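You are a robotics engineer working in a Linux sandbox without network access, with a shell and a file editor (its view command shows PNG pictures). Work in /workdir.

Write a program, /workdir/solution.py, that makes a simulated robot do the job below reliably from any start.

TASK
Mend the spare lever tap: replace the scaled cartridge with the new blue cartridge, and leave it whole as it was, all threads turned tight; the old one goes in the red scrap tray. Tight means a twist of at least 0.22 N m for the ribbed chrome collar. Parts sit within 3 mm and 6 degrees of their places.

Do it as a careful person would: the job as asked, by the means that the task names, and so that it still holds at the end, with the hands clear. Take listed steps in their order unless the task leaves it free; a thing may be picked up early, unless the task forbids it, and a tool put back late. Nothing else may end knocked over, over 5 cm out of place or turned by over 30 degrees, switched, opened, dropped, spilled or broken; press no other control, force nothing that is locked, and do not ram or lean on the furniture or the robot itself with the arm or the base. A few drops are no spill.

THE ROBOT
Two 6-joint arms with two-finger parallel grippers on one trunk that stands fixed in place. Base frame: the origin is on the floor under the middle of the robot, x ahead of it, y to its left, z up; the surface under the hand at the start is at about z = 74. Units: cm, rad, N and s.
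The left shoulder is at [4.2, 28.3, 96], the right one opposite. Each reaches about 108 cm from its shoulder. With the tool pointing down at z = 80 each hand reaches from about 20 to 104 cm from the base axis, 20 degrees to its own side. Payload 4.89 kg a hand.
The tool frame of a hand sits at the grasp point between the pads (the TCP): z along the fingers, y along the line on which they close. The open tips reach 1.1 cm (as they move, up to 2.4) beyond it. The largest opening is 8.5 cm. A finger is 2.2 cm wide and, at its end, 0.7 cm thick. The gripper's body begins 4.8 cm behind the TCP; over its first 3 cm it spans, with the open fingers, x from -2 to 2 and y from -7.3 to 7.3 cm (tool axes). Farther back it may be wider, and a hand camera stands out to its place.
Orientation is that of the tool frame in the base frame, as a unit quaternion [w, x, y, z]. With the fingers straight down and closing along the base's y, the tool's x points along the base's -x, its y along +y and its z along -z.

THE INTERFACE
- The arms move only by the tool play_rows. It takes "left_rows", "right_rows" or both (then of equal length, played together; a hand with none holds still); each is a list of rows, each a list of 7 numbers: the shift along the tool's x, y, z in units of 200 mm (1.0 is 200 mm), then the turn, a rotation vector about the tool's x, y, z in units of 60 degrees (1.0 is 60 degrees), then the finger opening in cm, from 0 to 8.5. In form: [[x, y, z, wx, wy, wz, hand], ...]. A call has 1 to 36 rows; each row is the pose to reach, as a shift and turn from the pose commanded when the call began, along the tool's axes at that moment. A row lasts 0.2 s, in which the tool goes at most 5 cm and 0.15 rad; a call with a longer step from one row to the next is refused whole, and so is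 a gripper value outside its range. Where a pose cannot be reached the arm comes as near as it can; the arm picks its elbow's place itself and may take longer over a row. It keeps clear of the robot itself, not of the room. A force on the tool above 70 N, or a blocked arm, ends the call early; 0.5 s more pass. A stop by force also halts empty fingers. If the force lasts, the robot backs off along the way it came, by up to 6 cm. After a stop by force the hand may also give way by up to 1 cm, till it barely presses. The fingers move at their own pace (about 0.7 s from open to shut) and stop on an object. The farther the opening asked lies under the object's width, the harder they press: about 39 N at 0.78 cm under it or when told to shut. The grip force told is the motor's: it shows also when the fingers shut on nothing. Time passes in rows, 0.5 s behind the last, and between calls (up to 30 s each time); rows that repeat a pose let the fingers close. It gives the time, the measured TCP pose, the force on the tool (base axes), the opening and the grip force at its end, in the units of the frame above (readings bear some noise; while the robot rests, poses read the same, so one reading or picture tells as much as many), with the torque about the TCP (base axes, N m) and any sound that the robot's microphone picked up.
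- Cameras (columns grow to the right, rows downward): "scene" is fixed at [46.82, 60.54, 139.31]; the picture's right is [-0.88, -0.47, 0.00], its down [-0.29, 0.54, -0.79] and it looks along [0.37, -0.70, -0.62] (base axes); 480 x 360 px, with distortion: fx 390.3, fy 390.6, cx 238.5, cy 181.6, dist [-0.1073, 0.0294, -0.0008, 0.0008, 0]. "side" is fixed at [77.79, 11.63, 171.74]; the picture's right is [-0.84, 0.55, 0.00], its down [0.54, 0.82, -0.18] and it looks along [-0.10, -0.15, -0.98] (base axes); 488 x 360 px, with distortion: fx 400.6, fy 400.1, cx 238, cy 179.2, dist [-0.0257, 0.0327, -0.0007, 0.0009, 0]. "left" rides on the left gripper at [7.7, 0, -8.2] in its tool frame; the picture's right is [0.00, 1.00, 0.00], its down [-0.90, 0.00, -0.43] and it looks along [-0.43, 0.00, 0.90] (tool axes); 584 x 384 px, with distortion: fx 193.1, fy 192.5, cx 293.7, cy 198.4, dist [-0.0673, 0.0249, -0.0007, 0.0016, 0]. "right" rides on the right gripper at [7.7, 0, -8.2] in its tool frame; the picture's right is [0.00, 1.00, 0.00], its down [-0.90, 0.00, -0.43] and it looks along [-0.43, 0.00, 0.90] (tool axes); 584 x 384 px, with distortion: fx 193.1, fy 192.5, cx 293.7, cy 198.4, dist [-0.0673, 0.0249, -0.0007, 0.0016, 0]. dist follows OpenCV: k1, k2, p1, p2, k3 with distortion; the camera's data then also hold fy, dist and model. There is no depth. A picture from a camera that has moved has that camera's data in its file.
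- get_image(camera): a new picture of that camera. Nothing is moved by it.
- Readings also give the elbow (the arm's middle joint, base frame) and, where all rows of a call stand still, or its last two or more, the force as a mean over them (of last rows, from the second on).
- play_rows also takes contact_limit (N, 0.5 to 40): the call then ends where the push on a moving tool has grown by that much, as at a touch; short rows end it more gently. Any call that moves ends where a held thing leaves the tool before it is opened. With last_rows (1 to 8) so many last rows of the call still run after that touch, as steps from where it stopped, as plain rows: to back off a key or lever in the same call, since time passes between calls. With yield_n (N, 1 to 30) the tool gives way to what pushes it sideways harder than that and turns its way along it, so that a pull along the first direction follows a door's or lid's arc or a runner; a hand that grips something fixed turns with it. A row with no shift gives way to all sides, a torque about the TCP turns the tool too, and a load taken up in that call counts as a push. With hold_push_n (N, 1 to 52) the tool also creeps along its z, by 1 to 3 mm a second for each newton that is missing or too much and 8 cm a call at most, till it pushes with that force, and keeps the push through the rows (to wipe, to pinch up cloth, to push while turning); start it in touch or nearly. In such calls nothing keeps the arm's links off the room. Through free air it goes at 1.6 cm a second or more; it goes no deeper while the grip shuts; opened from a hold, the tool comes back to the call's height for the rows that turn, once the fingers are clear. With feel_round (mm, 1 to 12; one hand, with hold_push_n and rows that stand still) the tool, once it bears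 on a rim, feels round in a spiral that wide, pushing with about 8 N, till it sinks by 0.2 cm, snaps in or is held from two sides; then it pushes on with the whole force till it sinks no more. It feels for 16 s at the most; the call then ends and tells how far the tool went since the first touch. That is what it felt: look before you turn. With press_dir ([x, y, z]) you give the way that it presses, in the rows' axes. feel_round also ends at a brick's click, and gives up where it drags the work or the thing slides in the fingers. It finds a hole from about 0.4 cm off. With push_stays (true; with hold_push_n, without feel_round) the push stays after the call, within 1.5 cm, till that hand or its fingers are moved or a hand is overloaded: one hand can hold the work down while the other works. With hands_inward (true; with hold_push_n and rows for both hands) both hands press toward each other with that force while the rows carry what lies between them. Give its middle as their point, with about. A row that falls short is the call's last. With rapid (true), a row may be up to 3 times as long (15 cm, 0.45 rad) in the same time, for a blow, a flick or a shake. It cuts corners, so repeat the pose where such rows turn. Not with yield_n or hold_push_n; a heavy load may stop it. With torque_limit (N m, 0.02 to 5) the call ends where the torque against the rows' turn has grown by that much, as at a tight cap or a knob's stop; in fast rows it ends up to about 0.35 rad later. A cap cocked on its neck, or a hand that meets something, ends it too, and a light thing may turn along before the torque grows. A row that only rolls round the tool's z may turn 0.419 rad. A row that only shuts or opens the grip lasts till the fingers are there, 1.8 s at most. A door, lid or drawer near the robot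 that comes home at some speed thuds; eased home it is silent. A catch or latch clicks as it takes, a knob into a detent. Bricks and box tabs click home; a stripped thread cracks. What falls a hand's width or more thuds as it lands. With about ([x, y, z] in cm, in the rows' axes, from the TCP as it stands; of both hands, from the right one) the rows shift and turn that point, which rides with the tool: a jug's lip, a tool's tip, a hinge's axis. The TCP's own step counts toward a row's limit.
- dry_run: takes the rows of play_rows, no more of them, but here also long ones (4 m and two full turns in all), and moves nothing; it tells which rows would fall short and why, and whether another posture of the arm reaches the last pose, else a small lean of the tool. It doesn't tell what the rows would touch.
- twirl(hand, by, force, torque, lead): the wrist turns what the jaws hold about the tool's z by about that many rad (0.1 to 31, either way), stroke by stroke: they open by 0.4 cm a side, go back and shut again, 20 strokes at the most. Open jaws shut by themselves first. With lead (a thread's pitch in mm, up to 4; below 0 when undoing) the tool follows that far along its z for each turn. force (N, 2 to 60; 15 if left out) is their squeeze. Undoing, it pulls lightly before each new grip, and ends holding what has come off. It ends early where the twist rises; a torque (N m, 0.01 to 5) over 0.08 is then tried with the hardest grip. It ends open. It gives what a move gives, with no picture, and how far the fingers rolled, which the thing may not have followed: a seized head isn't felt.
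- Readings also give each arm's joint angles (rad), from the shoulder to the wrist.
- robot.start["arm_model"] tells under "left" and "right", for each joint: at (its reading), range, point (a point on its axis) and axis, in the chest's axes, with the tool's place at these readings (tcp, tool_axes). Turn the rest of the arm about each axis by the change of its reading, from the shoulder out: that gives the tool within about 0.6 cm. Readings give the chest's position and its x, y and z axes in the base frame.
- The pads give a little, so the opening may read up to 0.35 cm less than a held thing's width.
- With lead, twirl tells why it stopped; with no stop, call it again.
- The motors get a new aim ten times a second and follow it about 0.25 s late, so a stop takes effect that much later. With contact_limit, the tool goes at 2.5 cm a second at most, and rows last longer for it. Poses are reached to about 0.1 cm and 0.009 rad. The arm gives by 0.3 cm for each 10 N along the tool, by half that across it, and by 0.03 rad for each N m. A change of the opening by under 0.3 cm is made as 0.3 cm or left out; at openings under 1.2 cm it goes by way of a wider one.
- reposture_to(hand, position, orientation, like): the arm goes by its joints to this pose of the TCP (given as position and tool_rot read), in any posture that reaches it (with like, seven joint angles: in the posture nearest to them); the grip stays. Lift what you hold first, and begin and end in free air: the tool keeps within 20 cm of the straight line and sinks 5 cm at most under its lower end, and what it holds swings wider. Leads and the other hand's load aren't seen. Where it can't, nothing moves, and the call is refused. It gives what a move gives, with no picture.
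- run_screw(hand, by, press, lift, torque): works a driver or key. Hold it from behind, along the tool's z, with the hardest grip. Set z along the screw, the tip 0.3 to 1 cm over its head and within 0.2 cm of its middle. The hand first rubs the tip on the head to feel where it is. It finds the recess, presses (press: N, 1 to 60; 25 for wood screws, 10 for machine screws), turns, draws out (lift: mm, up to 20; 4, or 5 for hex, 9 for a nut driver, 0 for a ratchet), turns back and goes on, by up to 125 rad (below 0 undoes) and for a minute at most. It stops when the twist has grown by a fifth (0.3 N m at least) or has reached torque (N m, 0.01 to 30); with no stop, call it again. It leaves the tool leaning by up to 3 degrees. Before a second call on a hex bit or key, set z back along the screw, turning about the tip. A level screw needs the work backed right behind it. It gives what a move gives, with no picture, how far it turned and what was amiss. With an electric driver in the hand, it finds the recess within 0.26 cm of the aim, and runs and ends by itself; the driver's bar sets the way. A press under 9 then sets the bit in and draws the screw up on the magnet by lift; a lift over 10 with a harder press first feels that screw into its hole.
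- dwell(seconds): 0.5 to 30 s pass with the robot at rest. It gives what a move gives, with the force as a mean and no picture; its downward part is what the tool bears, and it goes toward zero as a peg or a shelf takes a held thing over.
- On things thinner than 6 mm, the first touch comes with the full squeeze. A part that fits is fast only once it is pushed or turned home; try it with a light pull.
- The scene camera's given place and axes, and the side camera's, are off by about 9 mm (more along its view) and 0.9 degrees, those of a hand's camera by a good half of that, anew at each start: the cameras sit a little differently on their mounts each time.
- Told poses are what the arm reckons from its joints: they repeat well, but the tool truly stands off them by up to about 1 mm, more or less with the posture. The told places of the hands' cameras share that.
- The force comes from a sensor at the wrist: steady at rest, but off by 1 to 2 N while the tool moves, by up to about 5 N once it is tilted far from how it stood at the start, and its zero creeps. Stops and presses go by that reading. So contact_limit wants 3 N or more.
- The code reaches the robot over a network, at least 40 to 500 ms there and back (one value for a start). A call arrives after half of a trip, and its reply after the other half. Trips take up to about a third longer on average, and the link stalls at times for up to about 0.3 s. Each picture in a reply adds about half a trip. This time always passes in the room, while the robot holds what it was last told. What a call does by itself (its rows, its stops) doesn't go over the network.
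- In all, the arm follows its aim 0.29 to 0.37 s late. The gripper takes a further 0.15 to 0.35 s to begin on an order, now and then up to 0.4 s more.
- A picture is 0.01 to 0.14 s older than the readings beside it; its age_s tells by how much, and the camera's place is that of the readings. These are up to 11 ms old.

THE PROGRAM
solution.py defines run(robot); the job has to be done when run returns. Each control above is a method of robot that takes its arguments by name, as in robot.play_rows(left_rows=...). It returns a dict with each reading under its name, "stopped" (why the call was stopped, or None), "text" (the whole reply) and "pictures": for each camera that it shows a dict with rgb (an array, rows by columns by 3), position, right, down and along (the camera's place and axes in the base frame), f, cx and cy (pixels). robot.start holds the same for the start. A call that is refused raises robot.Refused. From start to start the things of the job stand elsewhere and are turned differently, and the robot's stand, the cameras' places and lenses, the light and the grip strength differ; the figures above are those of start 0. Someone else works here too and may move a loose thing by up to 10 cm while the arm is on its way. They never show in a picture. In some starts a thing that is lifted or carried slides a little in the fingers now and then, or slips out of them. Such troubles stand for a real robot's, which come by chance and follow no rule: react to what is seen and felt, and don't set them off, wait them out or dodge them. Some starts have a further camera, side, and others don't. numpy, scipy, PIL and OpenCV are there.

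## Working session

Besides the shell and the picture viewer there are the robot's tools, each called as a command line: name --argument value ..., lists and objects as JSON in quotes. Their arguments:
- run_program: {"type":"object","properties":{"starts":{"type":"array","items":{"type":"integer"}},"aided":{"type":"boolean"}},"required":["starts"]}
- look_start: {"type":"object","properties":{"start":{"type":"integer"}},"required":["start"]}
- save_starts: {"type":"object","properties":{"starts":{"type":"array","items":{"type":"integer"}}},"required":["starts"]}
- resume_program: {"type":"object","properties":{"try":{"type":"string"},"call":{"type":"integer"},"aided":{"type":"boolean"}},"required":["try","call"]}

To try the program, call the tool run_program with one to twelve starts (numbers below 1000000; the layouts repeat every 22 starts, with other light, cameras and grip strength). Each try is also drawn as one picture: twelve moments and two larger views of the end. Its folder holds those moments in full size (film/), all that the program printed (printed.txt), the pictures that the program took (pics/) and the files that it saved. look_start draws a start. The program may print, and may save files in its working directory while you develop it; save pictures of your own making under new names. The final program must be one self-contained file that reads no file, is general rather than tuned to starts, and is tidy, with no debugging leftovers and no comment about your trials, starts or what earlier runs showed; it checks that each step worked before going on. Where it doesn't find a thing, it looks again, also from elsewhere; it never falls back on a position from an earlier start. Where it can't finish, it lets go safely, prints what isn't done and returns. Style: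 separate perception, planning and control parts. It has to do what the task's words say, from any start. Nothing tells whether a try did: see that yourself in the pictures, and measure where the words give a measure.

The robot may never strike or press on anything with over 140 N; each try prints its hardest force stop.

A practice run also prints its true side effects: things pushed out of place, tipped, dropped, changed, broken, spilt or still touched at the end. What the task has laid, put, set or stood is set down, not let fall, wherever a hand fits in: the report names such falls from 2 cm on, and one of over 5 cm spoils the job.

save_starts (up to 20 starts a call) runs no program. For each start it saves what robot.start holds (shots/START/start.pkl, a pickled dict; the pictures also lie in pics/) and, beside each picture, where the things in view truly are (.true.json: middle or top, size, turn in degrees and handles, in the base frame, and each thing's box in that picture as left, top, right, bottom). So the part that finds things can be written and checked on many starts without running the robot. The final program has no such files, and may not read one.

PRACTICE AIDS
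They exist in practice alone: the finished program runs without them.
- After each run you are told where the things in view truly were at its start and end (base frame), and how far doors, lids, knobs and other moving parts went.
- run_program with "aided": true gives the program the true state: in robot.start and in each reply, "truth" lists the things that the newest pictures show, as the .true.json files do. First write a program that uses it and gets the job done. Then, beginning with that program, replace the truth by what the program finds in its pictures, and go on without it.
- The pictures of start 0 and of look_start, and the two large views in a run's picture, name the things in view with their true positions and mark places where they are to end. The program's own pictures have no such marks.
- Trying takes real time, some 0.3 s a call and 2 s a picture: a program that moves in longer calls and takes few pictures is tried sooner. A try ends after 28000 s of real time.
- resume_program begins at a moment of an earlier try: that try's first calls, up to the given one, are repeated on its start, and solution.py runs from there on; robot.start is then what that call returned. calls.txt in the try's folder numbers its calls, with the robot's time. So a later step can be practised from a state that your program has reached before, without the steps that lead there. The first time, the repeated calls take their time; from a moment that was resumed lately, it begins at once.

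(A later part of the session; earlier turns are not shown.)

run_program --starts '[220,221,222,223,224,225,226,227,228,229,230,231]'

```text
start 220: the program ran to its end; ended at 632 s after 293 calls; force stops 0; side effects: none; picture: runs/035_start220/film.png
truly, at the start (base frame, cm): new blue cartridge middle [78.9, -18.8, 78.3], turned -91.0 degrees; ribbed chrome collar middle [76.5, 1.0, 84.1], turned -90.0 degrees; chrome tap lever middle [73.2, 1.0, 87.7], turned -90.0 degrees; scrap tray top [76.5, 20.0, 75.5], turned -90.0 degrees; red scrap tray middle [76.5, 20.0, 76.2], turned -90.0 degrees; spare lever tap middle [73.5, 1.0, 79.3], turned -90.0 degrees
truly, at the end (base frame, cm): new blue cartridge middle [76.5, 1.0, 84.4], turned -92.0 degrees; ribbed chrome collar middle [76.5, 1.0, 84.1], turned -53.0 degrees; chrome tap lever middle [73.1, 1.1, 87.7], turned -92.0 degrees; scaled cartridge middle [75.9, 20.0, 78.7], turned -90.0 degrees; scrap tray top [76.5, 20.0, 75.5], turned -90.0 degrees
screw the collar on tight: the collar was not where it had been
Done: the new cartridge is fitted, the tap is whole and the old cartridge is in the tray.

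start 221: the program ran to its end; ended at 452 s after 234 calls; force stops 0; side effects: none; picture: runs/035_start221/film.png
truly, at the start (base frame, cm): new blue cartridge middle [82.1, -28.2, 78.3], turned -110.0 degrees; ribbed chrome collar middle [76.5, -9.0, 84.1], turned -90.0 degrees; chrome tap lever middle [73.1, -9.0, 87.7], turned -90.0 degrees; scrap tray top [76.5, 10.0, 75.5], turned -90.0 degrees; spare lever tap middle [73.5, -9.0, 79.3], turned -90.0 degrees; red scrap tray middle [76.5, 10.0, 76.2], turned -90.0 degrees; lever tap work board middle [78.5, -9.0, 75.1], turned -90.0 degrees
truly, at the end (base frame, cm): new blue cartridge middle [76.5, -9.0, 84.4], turned -90.0 degrees; ribbed chrome collar middle [76.5, -9.0, 84.1], turned -104.0 degrees; chrome tap lever middle [73.2, -9.0, 87.7], turned -90.0 degrees; scaled cartridge middle [75.9, 9.9, 78.7], turned -81.0 degrees; scrap tray top [76.5, 10.0, 75.5], turned -90.0 degrees
Done: the new cartridge is fitted, the tap is whole and the old cartridge is in the tray.

start 222: the program ran to its end; ended at 557 s after 284 calls; force stops 0; side effects: none; picture: runs/035_start222/film.png
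truly, at the start (base frame, cm): new blue cartridge middle [90.8, -4.4, 78.3], turned 31.0 degrees; ribbed chrome collar middle [81.5, 6.0, 84.1], turned -90.0 degrees; chrome tap lever middle [78.2, 6.0, 87.7], turned -90.0 degrees; scrap tray top [81.5, 25.0, 75.5], turned -90.0 degrees
truly, at the end (base frame, cm): new blue cartridge middle [81.7, 6.0, 84.4], turned -92.0 degrees; ribbed chrome collar middle [81.7, 6.0, 84.1], turned -106.0 degrees; chrome tap lever middle [78.4, 6.1, 87.7], turned -91.0 degrees; scaled cartridge middle [81.1, 25.0, 78.7], turned -100.0 degrees; scrap tray top [81.5, 25.0, 75.5], turned -90.0 degrees
Done: the new cartridge is fitted, the tap is whole and the old cartridge is in the tray.

start 223: the program ran to its end; ended at 561 s after 293 calls; force stops 0; side effects: none; picture: runs/035_start223/film.png
truly, at the start (base frame, cm): new blue cartridge middle [85.8, -4.6, 78.3], turned -21.0 degrees; ribbed chrome collar middle [86.5, 6.0, 84.1], turned -90.0 degrees; chrome tap lever middle [83.2, 6.0, 87.7], turned -90.0 degrees; scrap tray top [86.5, 25.0, 75.5], turned -90.0 degrees
truly, at the end (base frame, cm): new blue cartridge middle [86.5, 6.0, 84.4], turned -91.0 degrees; ribbed chrome collar middle [86.5, 6.0, 84.1], turned -97.0 degrees; chrome tap lever middle [83.2, 6.1, 87.7], turned -92.0 degrees; scaled cartridge middle [85.8, 25.1, 78.7], turned -100.0 degrees; scrap tray top [86.5, 25.0, 75.5], turned -90.0 degrees
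Done: the new cartridge is fitted, the tap is whole and the old cartridge is in the tray.

start 224: the program ran to its end; ended at 682 s after 298 calls; force stops 0; side effects: none; picture: runs/035_start224/film.png
truly, at the start (base frame, cm): new blue cartridge middle [91.6, -16.7, 78.3], turned -39.0 degrees; ribbed chrome collar middle [86.5, -4.0, 84.1], turned -90.0 degrees; chrome tap lever middle [83.1, -4.0, 87.7], turned -90.0 degrees; scrap tray top [86.5, 15.0, 75.5], turned -90.0 degrees
truly, at the end (base frame, cm): new blue cartridge middle [86.5, -4.0, 84.4], turned -90.0 degrees; ribbed chrome collar middle [86.5, -4.0, 84.1], turned -66.0 degrees; chrome tap lever middle [83.2, -4.0, 87.7], turned -90.0 degrees; scaled cartridge middle [85.9, 14.8, 78.7], turned -81.0 degrees; scrap tray top [86.5, 15.0, 75.5], turned -90.0 degrees
fit the lever: the lever slipped out of the jaws
fit the lever: the lever does not sit in the jaws as it should
Done: the new cartridge is fitted, the tap is whole and the old cartridge is in the tray.

start 225: the program ran to its end; ended at 727 s after 280 calls; force stops 0; side effects: none; picture: runs/035_start225/film.png
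truly, at the start (base frame, cm): new blue cartridge middle [79.6, -15.9, 78.3], turned 178.0 degrees; ribbed chrome collar middle [76.5, 1.0, 84.1], turned -90.0 degrees; chrome tap lever middle [73.2, 1.0, 87.7], turned -90.0 degrees; scrap tray top [76.5, 20.0, 75.5], turned -90.0 degrees; red scrap tray middle [76.5, 20.0, 76.2], turned -90.0 degrees; spare lever tap middle [73.5, 1.0, 79.3], turned -90.0 degrees
truly, at the end (base frame, cm): new blue cartridge middle [76.5, 1.0, 84.4], turned -89.0 degrees; ribbed chrome collar middle [76.5, 1.0, 84.1], turned 42.0 degrees; chrome tap lever middle [73.2, 1.0, 87.7], turned -90.0 degrees; scaled cartridge middle [76.0, 20.2, 78.7], turned -100.0 degrees; scrap tray top [76.5, 20.0, 75.5], turned -90.0 degrees
take the lever off: the lever slipped out of the jaws
screw the collar on tight: the collar slipped out of the jaws
Done: the new cartridge is fitted, the tap is whole and the old cartridge is in the tray.

start 226: the program ran to its end; ended at 529 s after 263 calls; force stops 0; side effects: none; picture: runs/035_start226/film.png
truly, at the start (base frame, cm): new blue cartridge middle [95.1, -12.5, 78.3], turned -127.0 degrees; ribbed chrome collar middle [86.5, -4.0, 84.1], turned -90.0 degrees; chrome tap lever middle [83.1, -4.0, 87.7], turned -90.0 degrees; scrap tray top [86.5, 15.0, 75.5], turned -90.0 degrees; red scrap tray middle [86.5, 15.0, 76.2], turned -90.0 degrees
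truly, at the end (base frame, cm): new blue cartridge middle [86.5, -4.0, 84.4], turned -91.0 degrees; ribbed chrome collar middle [86.5, -4.0, 84.1], turned -47.0 degrees; chrome tap lever middle [83.2, -4.0, 87.7], turned -90.0 degrees; scaled cartridge middle [85.9, 14.8, 78.7], turned -78.0 degrees; scrap tray top [86.5, 15.0, 75.5], turned -90.0 degrees
fit the lever: the lever slipped out of the jaws
Done: the new cartridge is fitted, the tap is whole and the old cartridge is in the tray.

start 227: the program ran to its end; ended at 485 s after 236 calls; force stops 0; side effects: none; picture: runs/035_start227/film.png
truly, at the start (base frame, cm): new blue cartridge middle [92.3, -27.7, 78.3], turned -95.0 degrees; ribbed chrome collar middle [86.5, -9.0, 84.1], turned -90.0 degrees; chrome tap lever middle [83.1, -9.0, 87.7], turned -90.0 degrees; scrap tray top [86.5, 10.0, 75.5], turned -90.0 degrees; red scrap tray middle [86.5, 10.0, 76.2], turned -90.0 degrees
truly, at the end (base frame, cm): new blue cartridge middle [86.5, -9.0, 84.4], turned -91.0 degrees; ribbed chrome collar middle [86.5, -9.0, 84.1], turned -47.0 degrees; chrome tap lever middle [83.1, -9.0, 87.7], turned -91.0 degrees; scaled cartridge middle [85.9, 10.0, 78.7], turned -80.0 degrees; scrap tray top [86.5, 10.0, 75.5], turned -90.0 degrees
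Done: the new cartridge is fitted, the tap is whole and the old cartridge is in the tray.

start 228: the program ran to its end; ended at 609 s after 304 calls; force stops 0; side effects: none; picture: runs/035_start228/film.png
truly, at the start (base frame, cm): new blue cartridge middle [90.1, -11.5, 78.3], turned 2.0 degrees; ribbed chrome collar middle [81.5, -9.0, 84.1], turned -90.0 degrees; chrome tap lever middle [78.2, -9.0, 87.7], turned -90.0 degrees; scrap tray top [81.5, 10.0, 75.5], turned -90.0 degrees
truly, at the end (base frame, cm): new blue cartridge middle [81.5, -9.0, 84.4], turned -91.0 degrees; ribbed chrome collar middle [81.5, -9.0, 84.1], turned -74.0 degrees; chrome tap lever middle [78.1, -9.0, 87.7], turned -90.0 degrees; scaled cartridge middle [81.1, 9.8, 78.7], turned -79.0 degrees; scrap tray top [81.5, 10.0, 75.5], turned -90.0 degrees
screw the collar on tight: the collar slipped out of the jaws
Done: the new cartridge is fitted, the tap is whole and the old cartridge is in the tray.

start 229: the program ran to its end; ended at 646 s after 325 calls; force stops 0; side effects: none; picture: runs/035_start229/film.png
truly, at the start (base frame, cm): new blue cartridge middle [96.3, -7.9, 78.3], turned 30.0 degrees; ribbed chrome collar middle [86.5, -4.0, 84.1], turned -90.0 degrees; chrome tap lever middle [83.1, -4.0, 87.7], turned -90.0 degrees; scrap tray top [86.5, 15.0, 75.5], turned -90.0 degrees; red scrap tray middle [86.5, 15.0, 76.2], turned -90.0 degrees
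truly, at the end (base frame, cm): new blue cartridge middle [86.5, -4.0, 84.4], turned -91.0 degrees; ribbed chrome collar middle [86.5, -4.0, 84.1], turned -102.0 degrees; chrome tap lever middle [83.2, -4.0, 87.7], turned -91.0 degrees; scaled cartridge middle [86.0, 14.9, 78.7], turned -79.0 degrees; scrap tray top [86.5, 15.0, 75.5], turned -90.0 degrees
fit the new cartridge: the new cartridge did not go on straight
Done: the new cartridge is fitted, the tap is whole and the old cartridge is in the tray.

start 230: the program ran to its end; ended at 489 s after 239 calls; force stops 0; side effects: none; picture: runs/035_start230/film.png
truly, at the start (base frame, cm): new blue cartridge middle [86.3, -5.1, 78.3], turned 30.0 degrees; ribbed chrome collar middle [76.5, 1.0, 84.1], turned -90.0 degrees; chrome tap lever middle [73.2, 1.0, 87.7], turned -90.0 degrees; scrap tray top [76.5, 20.0, 75.5], turned -90.0 degrees; red scrap tray middle [76.5, 20.0, 76.2], turned -90.0 degrees; spare lever tap middle [73.5, 1.0, 79.3], turned -90.0 degrees
truly, at the end (base frame, cm): new blue cartridge middle [76.5, 0.9, 84.4], turned -90.0 degrees; ribbed chrome collar middle [76.5, 0.9, 84.1], turned -82.0 degrees; chrome tap lever middle [73.1, 0.9, 87.7], turned -90.0 degrees; scaled cartridge middle [75.9, 20.1, 78.7], turned -100.0 degrees; scrap tray top [76.5, 20.0, 75.5], turned -90.0 degrees
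Done: the new cartridge is fitted, the tap is whole and the old cartridge is in the tray.

start 231: the program ran to its end; ended at 470 s after 235 calls; force stops 0; side effects: none; picture: runs/035_start231/film.png
truly, at the start (base frame, cm): new blue cartridge middle [88.5, -21.5, 78.3], turned -17.0 degrees; ribbed chrome collar middle [81.5, -4.0, 84.1], turned -90.0 degrees; chrome tap lever middle [78.1, -4.0, 87.7], turned -90.0 degrees; scrap tray top [81.5, 15.0, 75.5], turned -90.0 degrees; red scrap tray middle [81.5, 15.0, 76.2], turned -90.0 degrees
truly, at the end (base frame, cm): new blue cartridge middle [81.5, -4.0, 84.4], turned -90.0 degrees; ribbed chrome collar middle [81.5, -4.0, 84.1], turned -68.0 degrees; chrome tap lever middle [78.2, -4.0, 87.7], turned -90.0 degrees; scaled cartridge middle [80.9, 14.9, 78.7], turned -81.0 degrees; scrap tray top [81.5, 15.0, 75.5], turned -90.0 degrees
Done: the new cartridge is fitted, the tap is whole and the old cartridge is in the tray.
```

run_program --starts '[232,233,234,235,236,237,238,239,240,241,258,266]'

```text
start 232: the program ran to its end; ended at 514 s after 253 calls; force stops 0; side effects: none; picture: runs/036_start232/film.png
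truly, at the start (base frame, cm): new blue cartridge middle [86.8, -24.5, 78.3], turned -14.0 degrees; ribbed chrome collar middle [81.5, -9.0, 84.1], turned -90.0 degrees; chrome tap lever middle [78.2, -9.0, 87.7], turned -90.0 degrees; scrap tray top [81.5, 10.0, 75.5], turned -90.0 degrees; spare lever tap middle [78.5, -9.0, 79.3], turned -90.0 degrees
truly, at the end (base frame, cm): new blue cartridge middle [81.5, -9.0, 84.4], turned -88.0 degrees; ribbed chrome collar middle [81.5, -9.0, 84.1], turned -71.0 degrees; chrome tap lever middle [78.2, -9.0, 87.7], turned -90.0 degrees; scaled cartridge middle [80.8, 9.9, 78.7], turned -80.0 degrees; scrap tray top [81.5, 10.0, 75.5], turned -90.0 degrees
Done: the new cartridge is fitted, the tap is whole and the old cartridge is in the tray.

start 233: the program ran to its end; ended at 512 s after 234 calls; force stops 0; side effects: none; picture: runs/036_start233/film.png
truly, at the start (base frame, cm): new blue cartridge middle [96.2, -8.5, 78.3], turned 143.0 degrees; ribbed chrome collar middle [86.5, -4.0, 84.1], turned -90.0 degrees; chrome tap lever middle [83.1, -4.0, 87.7], turned -90.0 degrees; scrap tray top [86.5, 15.0, 75.5], turned -90.0 degrees; spare lever tap middle [83.5, -4.0, 79.3], turned -90.0 degrees
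truly, at the end (base frame, cm): new blue cartridge middle [86.5, -4.0, 84.4], turned -90.0 degrees; ribbed chrome collar middle [86.5, -4.0, 84.1], turned -102.0 degrees; chrome tap lever middle [83.2, -4.0, 87.7], turned -90.0 degrees; scaled cartridge middle [86.0, 15.0, 78.7], turned -79.0 degrees; scrap tray top [86.5, 15.0, 75.5], turned -90.0 degrees
Done: the new cartridge is fitted, the tap is whole and the old cartridge is in the tray.

start 234: the program ran to its end; ended at 768 s after 308 calls; force stops 0; side effects: none; picture: runs/036_start234/film.png
truly, at the start (base frame, cm): new blue cartridge middle [84.1, -28.3, 78.3], turned 10.0 degrees; ribbed chrome collar middle [81.5, -9.0, 84.1], turned -90.0 degrees; chrome tap lever middle [78.1, -9.0, 87.7], turned -90.0 degrees; scrap tray top [81.5, 10.0, 75.5], turned -90.0 degrees; red scrap tray middle [81.5, 10.0, 76.2], turned -90.0 degrees
truly, at the end (base frame, cm): new blue cartridge middle [81.5, -9.0, 84.4], turned -90.0 degrees; ribbed chrome collar middle [81.5, -9.0, 84.1], turned -77.0 degrees; chrome tap lever middle [78.1, -9.0, 87.7], turned -90.0 degrees; scaled cartridge middle [80.9, 9.8, 78.7], turned -80.0 degrees; scrap tray top [81.5, 10.0, 75.5], turned -90.0 degrees
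take the lever off: the lever slipped out of the jaws
take the lever off: the lever was not where it had been
take the lever off: the lever slipped out of the jaws
Done: the new cartridge is fitted, the tap is whole and the old cartridge is in the tray.

start 235: the program ran to its end; ended at 615 s after 277 calls; force stops 0; side effects: none; picture: runs/036_start235/film.png
truly, at the start (base frame, cm): new blue cartridge middle [92.1, -20.5, 78.3], turned 148.0 degrees; ribbed chrome collar middle [86.5, -9.0, 84.1], turned -90.0 degrees; chrome tap lever middle [83.1, -9.0, 87.7], turned -90.0 degrees; scrap tray top [86.5, 10.0, 75.5], turned -90.0 degrees; spare lever tap middle [83.5, -9.0, 79.3], turned -90.0 degrees; red scrap tray middle [86.5, 10.0, 76.2], turned -90.0 degrees
truly, at the end (base frame, cm): new blue cartridge middle [86.5, -9.0, 84.4], turned -91.0 degrees; ribbed chrome collar middle [86.5, -9.0, 84.1], turned -74.0 degrees; chrome tap lever middle [83.2, -9.0, 87.7], turned -90.0 degrees; scaled cartridge middle [85.9, 10.0, 78.7], turned -81.0 degrees; scrap tray top [86.5, 10.0, 75.5], turned -90.0 degrees
Done: the new cartridge is fitted, the tap is whole and the old cartridge is in the tray.

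start 236: the program ran to its end; ended at 594 s after 279 calls; force stops 0; side effects: none; picture: runs/036_start236/film.png
truly, at the start (base frame, cm): new blue cartridge middle [64.8, 13.2, 78.3], turned 157.0 degrees; ribbed chrome collar middle [73.5, 4.0, 84.1], turned 90.0 degrees; chrome tap lever middle [76.8, 4.0, 87.7], turned 90.0 degrees; scrap tray top [73.5, -15.0, 75.5], turned 90.0 degrees; lever tap leaflet middle [43.8, 7.2, 87.3], turned 92.0 degrees; red scrap tray middle [73.5, -15.0, 76.2], turned 90.0 degrees; spare lever tap middle [76.5, 4.0, 79.3], turned 90.0 degrees; lever tap work board middle [71.5, 4.0, 75.1], turned 90.0 degrees
truly, at the end (base frame, cm): new blue cartridge middle [73.4, 4.0, 84.4], turned 90.0 degrees; ribbed chrome collar middle [73.4, 4.0, 84.1], turned 81.0 degrees; chrome tap lever middle [76.7, 3.9, 87.7], turned 89.0 degrees; scaled cartridge middle [73.7, -15.0, 78.7], turned 80.0 degrees; scrap tray top [73.5, -15.0, 75.5], turned 90.0 degrees
Done: the new cartridge is fitted, the tap is whole and the old cartridge is in the tray.

start 237: the program ran to its end; ended at 601 s after 269 calls; force stops 0; side effects: none; picture: runs/036_start237/film.png
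truly, at the start (base frame, cm): new blue cartridge middle [83.1, -35.0, 78.3], turned -31.0 degrees; ribbed chrome collar middle [76.5, -14.0, 84.1], turned -90.0 degrees; chrome tap lever middle [73.1, -14.0, 87.7], turned -90.0 degrees; scrap tray top [76.5, 5.0, 75.5], turned -90.0 degrees; red scrap tray middle [76.5, 5.0, 76.2], turned -90.0 degrees; spare lever tap middle [73.5, -14.0, 79.3], turned -90.0 degrees
truly, at the end (base frame, cm): new blue cartridge middle [76.5, -14.0, 84.4], turned -91.0 degrees; ribbed chrome collar middle [76.5, -14.0, 84.1], turned -104.0 degrees; chrome tap lever middle [73.2, -14.0, 87.7], turned -89.0 degrees; scaled cartridge middle [75.9, 5.1, 78.7], turned -104.0 degrees; scrap tray top [76.5, 5.0, 75.5], turned -90.0 degrees
fit the lever: the lever was not where it had been
Done: the new cartridge is fitted, the tap is whole and the old cartridge is in the tray.

start 238: the program ran to its end; ended at 700 s after 321 calls; force stops 0; side effects: none; picture: runs/036_start238/film.png
truly, at the start (base frame, cm): new blue cartridge middle [79.6, -23.7, 78.3], turned -113.0 degrees; ribbed chrome collar middle [76.5, -9.0, 84.1], turned -90.0 degrees; chrome tap lever middle [73.1, -9.0, 87.7], turned -90.0 degrees; scrap tray top [76.5, 10.0, 75.5], turned -90.0 degrees; spare lever tap middle [73.5, -9.0, 79.3], turned -90.0 degrees; lever tap work board middle [78.5, -9.0, 75.1], turned -90.0 degrees; red scrap tray middle [76.5, 10.0, 76.2], turned -90.0 degrees
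truly, at the end (base frame, cm): new blue cartridge middle [76.5, -9.0, 84.4], turned -92.0 degrees; ribbed chrome collar middle [76.5, -9.0, 84.1], turned -73.0 degrees; chrome tap lever middle [73.2, -8.9, 87.7], turned -92.0 degrees; scaled cartridge middle [75.8, 9.9, 78.7], turned -81.0 degrees; scrap tray top [76.5, 10.0, 75.5], turned -90.0 degrees
screw the collar on tight: the jaws have lost their hold on the collar
screw the collar on tight: the jaws have lost their hold on the collar
Done: the new cartridge is fitted, the tap is whole and the old cartridge is in the tray.

start 239: the program ran to its end; ended at 490 s after 241 calls; force stops 0; side effects: none; picture: runs/036_start239/film.png
truly, at the start (base frame, cm): new blue cartridge middle [78.3, -5.1, 78.3], turned 42.0 degrees; ribbed chrome collar middle [76.5, 6.0, 84.1], turned -90.0 degrees; chrome tap lever middle [73.2, 6.0, 87.7], turned -90.0 degrees; scrap tray top [76.5, 25.0, 75.5], turned -90.0 degrees; red scrap tray middle [76.5, 25.0, 76.2], turned -90.0 degrees; spare lever tap middle [73.5, 6.0, 79.3], turned -90.0 degrees; lever tap work board middle [78.5, 6.0, 75.1], turned -90.0 degrees
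truly, at the end (base frame, cm): new blue cartridge middle [76.4, 6.0, 84.4], turned -92.0 degrees; ribbed chrome collar middle [76.5, 6.0, 84.1], turned -103.0 degrees; chrome tap lever middle [73.1, 6.0, 87.7], turned -89.0 degrees; scaled cartridge middle [75.9, 25.2, 78.7], turned -100.0 degrees; scrap tray top [76.5, 25.0, 75.5], turned -90.0 degrees
Done: the new cartridge is fitted, the tap is whole and the old cartridge is in the tray.

start 240: the program ran to its end; ended at 460 s after 232 calls; force stops 0; side effects: none; picture: runs/036_start240/film.png
truly, at the start (base frame, cm): new blue cartridge middle [83.5, -20.8, 78.3], turned 43.0 degrees; ribbed chrome collar middle [81.5, -9.0, 84.1], turned -90.0 degrees; chrome tap lever middle [78.2, -9.0, 87.7], turned -90.0 degrees; scrap tray top [81.5, 10.0, 75.5], turned -90.0 degrees
truly, at the end (base frame, cm): new blue cartridge middle [81.5, -9.1, 84.4], turned -92.0 degrees; ribbed chrome collar middle [81.5, -9.1, 84.1], turned -141.0 degrees; chrome tap lever middle [78.2, -9.0, 87.7], turned -90.0 degrees; scaled cartridge middle [81.1, 9.9, 78.7], turned -81.0 degrees; scrap tray top [81.5, 10.0, 75.5], turned -90.0 degrees
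Done: the new cartridge is fitted, the tap is whole and the old cartridge is in the tray.

start 241: the program ran to its end; ended at 483 s after 236 calls; force stops 0; side effects: none; picture: runs/036_start241/film.png
truly, at the start (base frame, cm): new blue cartridge middle [84.0, -15.9, 78.3], turned 21.0 degrees; ribbed chrome collar middle [76.5, 1.0, 84.1], turned -90.0 degrees; chrome tap lever middle [73.2, 1.0, 87.7], turned -90.0 degrees; scrap tray top [76.5, 20.0, 75.5], turned -90.0 degrees; red scrap tray middle [76.5, 20.0, 76.2], turned -90.0 degrees
truly, at the end (base frame, cm): new blue cartridge middle [76.5, 1.0, 84.4], turned -90.0 degrees; ribbed chrome collar middle [76.5, 1.0, 84.1], turned -82.0 degrees; chrome tap lever middle [73.1, 1.0, 87.7], turned -90.0 degrees; scaled cartridge middle [75.9, 20.0, 78.7], turned -84.0 degrees; scrap tray top [76.5, 20.0, 75.5], turned -90.0 degrees
Done: the new cartridge is fitted, the tap is whole and the old cartridge is in the tray.

start 258: the program ran to its end; ended at 467 s after 243 calls; force stops 0; side effects: none; picture: runs/036_start258/film.png
truly, at the start (base frame, cm): new blue cartridge middle [64.8, 13.2, 78.3], turned 157.0 degrees; ribbed chrome collar middle [73.5, 4.0, 84.1], turned 90.0 degrees; chrome tap lever middle [76.8, 4.0, 87.7], turned 90.0 degrees; scrap tray top [73.5, -15.0, 75.5], turned 90.0 degrees; red scrap tray middle [73.5, -15.0, 76.2], turned 90.0 degrees; lever tap leaflet middle [43.8, 7.2, 87.3], turned 92.0 degrees; spare lever tap middle [76.5, 4.0, 79.3], turned 90.0 degrees
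truly, at the end (base frame, cm): new blue cartridge middle [73.4, 4.0, 84.4], turned 90.0 degrees; ribbed chrome collar middle [73.4, 4.0, 84.1], turned 95.0 degrees; chrome tap lever middle [76.8, 4.0, 87.7], turned 91.0 degrees; scaled cartridge middle [74.0, -15.1, 78.7], turned 80.0 degrees; scrap tray top [73.5, -15.0, 75.5], turned 90.0 degrees
Done: the new cartridge is fitted, the tap is whole and the old cartridge is in the tray.

start 266: the program ran to its end; ended at 574 s after 246 calls; force stops 0; side effects: none; picture: runs/036_start266/film.png
truly, at the start (base frame, cm): new blue cartridge middle [90.8, -4.4, 78.3], turned 31.0 degrees; ribbed chrome collar middle [81.5, 6.0, 84.1], turned -90.0 degrees; chrome tap lever middle [78.2, 6.0, 87.7], turned -90.0 degrees; scrap tray top [81.5, 25.0, 75.5], turned -90.0 degrees; spare lever tap middle [78.5, 6.0, 79.3], turned -90.0 degrees
truly, at the end (base frame, cm): new blue cartridge middle [81.4, 6.0, 84.4], turned -91.0 degrees; ribbed chrome collar middle [81.5, 6.0, 84.1], turned -76.0 degrees; chrome tap lever middle [78.1, 6.0, 87.7], turned -90.0 degrees; scaled cartridge middle [81.1, 25.2, 78.7], turned -100.0 degrees; scrap tray top [81.5, 25.0, 75.5], turned -90.0 degrees
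Done: the new cartridge is fitted, the tap is whole and the old cartridge is in the tray.
```

View /workdir/runs/035_start222/film.png

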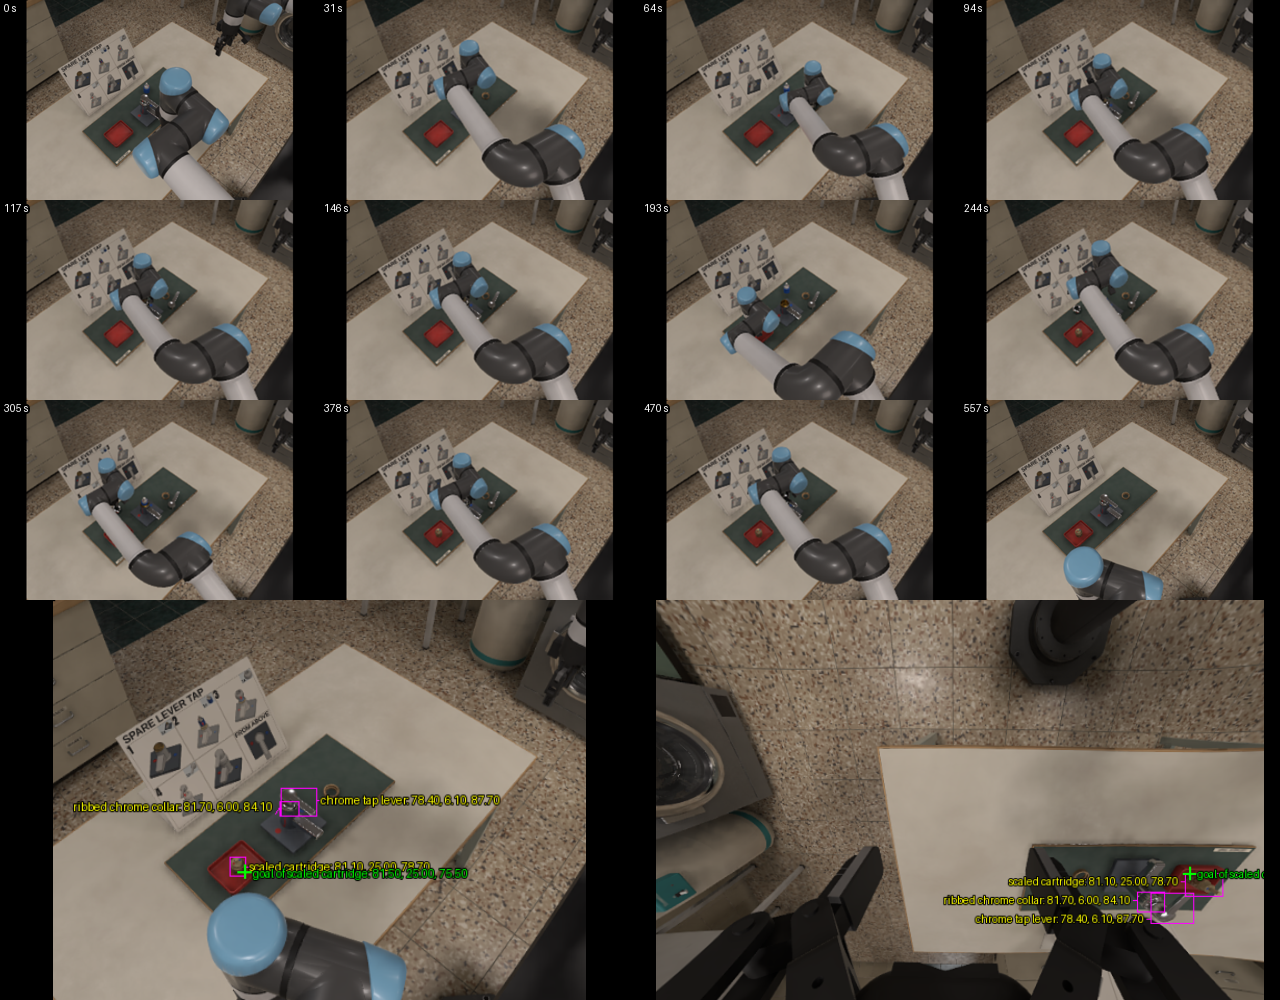

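```bash
cd /workdir; cmp solution.py runs/035_start220/solution.py && cmp solution.py runs/036_start266/solution.py && echo "same file"; grep -c "open(\|pickle\|truth\|INJECT" solution.py; grep -l "^Done" runs/03[56]_start*/printed.txt | wc -l; grep -v "^Done" runs/03[56]_start*/printed.txt | sed 's#runs/##; s#/printed.txt##'
```

```text
same file
0
24
035_start220:screw the collar on tight: the collar was not where it had been
035_start224:fit the lever: the lever slipped out of the jaws
035_start224:fit the lever: the lever does not sit in the jaws as it should
035_start225:take the lever off: the lever slipped out of the jaws
035_start225:screw the collar on tight: the collar slipped out of the jaws
035_start226:fit the lever: the lever slipped out of the jaws
035_start228:screw the collar on tight: the collar slipped out of the jaws
035_start229:fit the new cartridge: the new cartridge did not go on straight
036_start234:take the lever off: the lever slipped out of the jaws
036_start234:take the lever off: the lever was not where it had been
036_start234:take the lever off: the lever slipped out of the jaws
036_start237:fit the lever: the lever was not where it had been
036_start238:screw the collar on tight: the jaws have lost their hold on the collar
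036_start238:screw the collar on tight: the jaws have lost their hold on the collar
```

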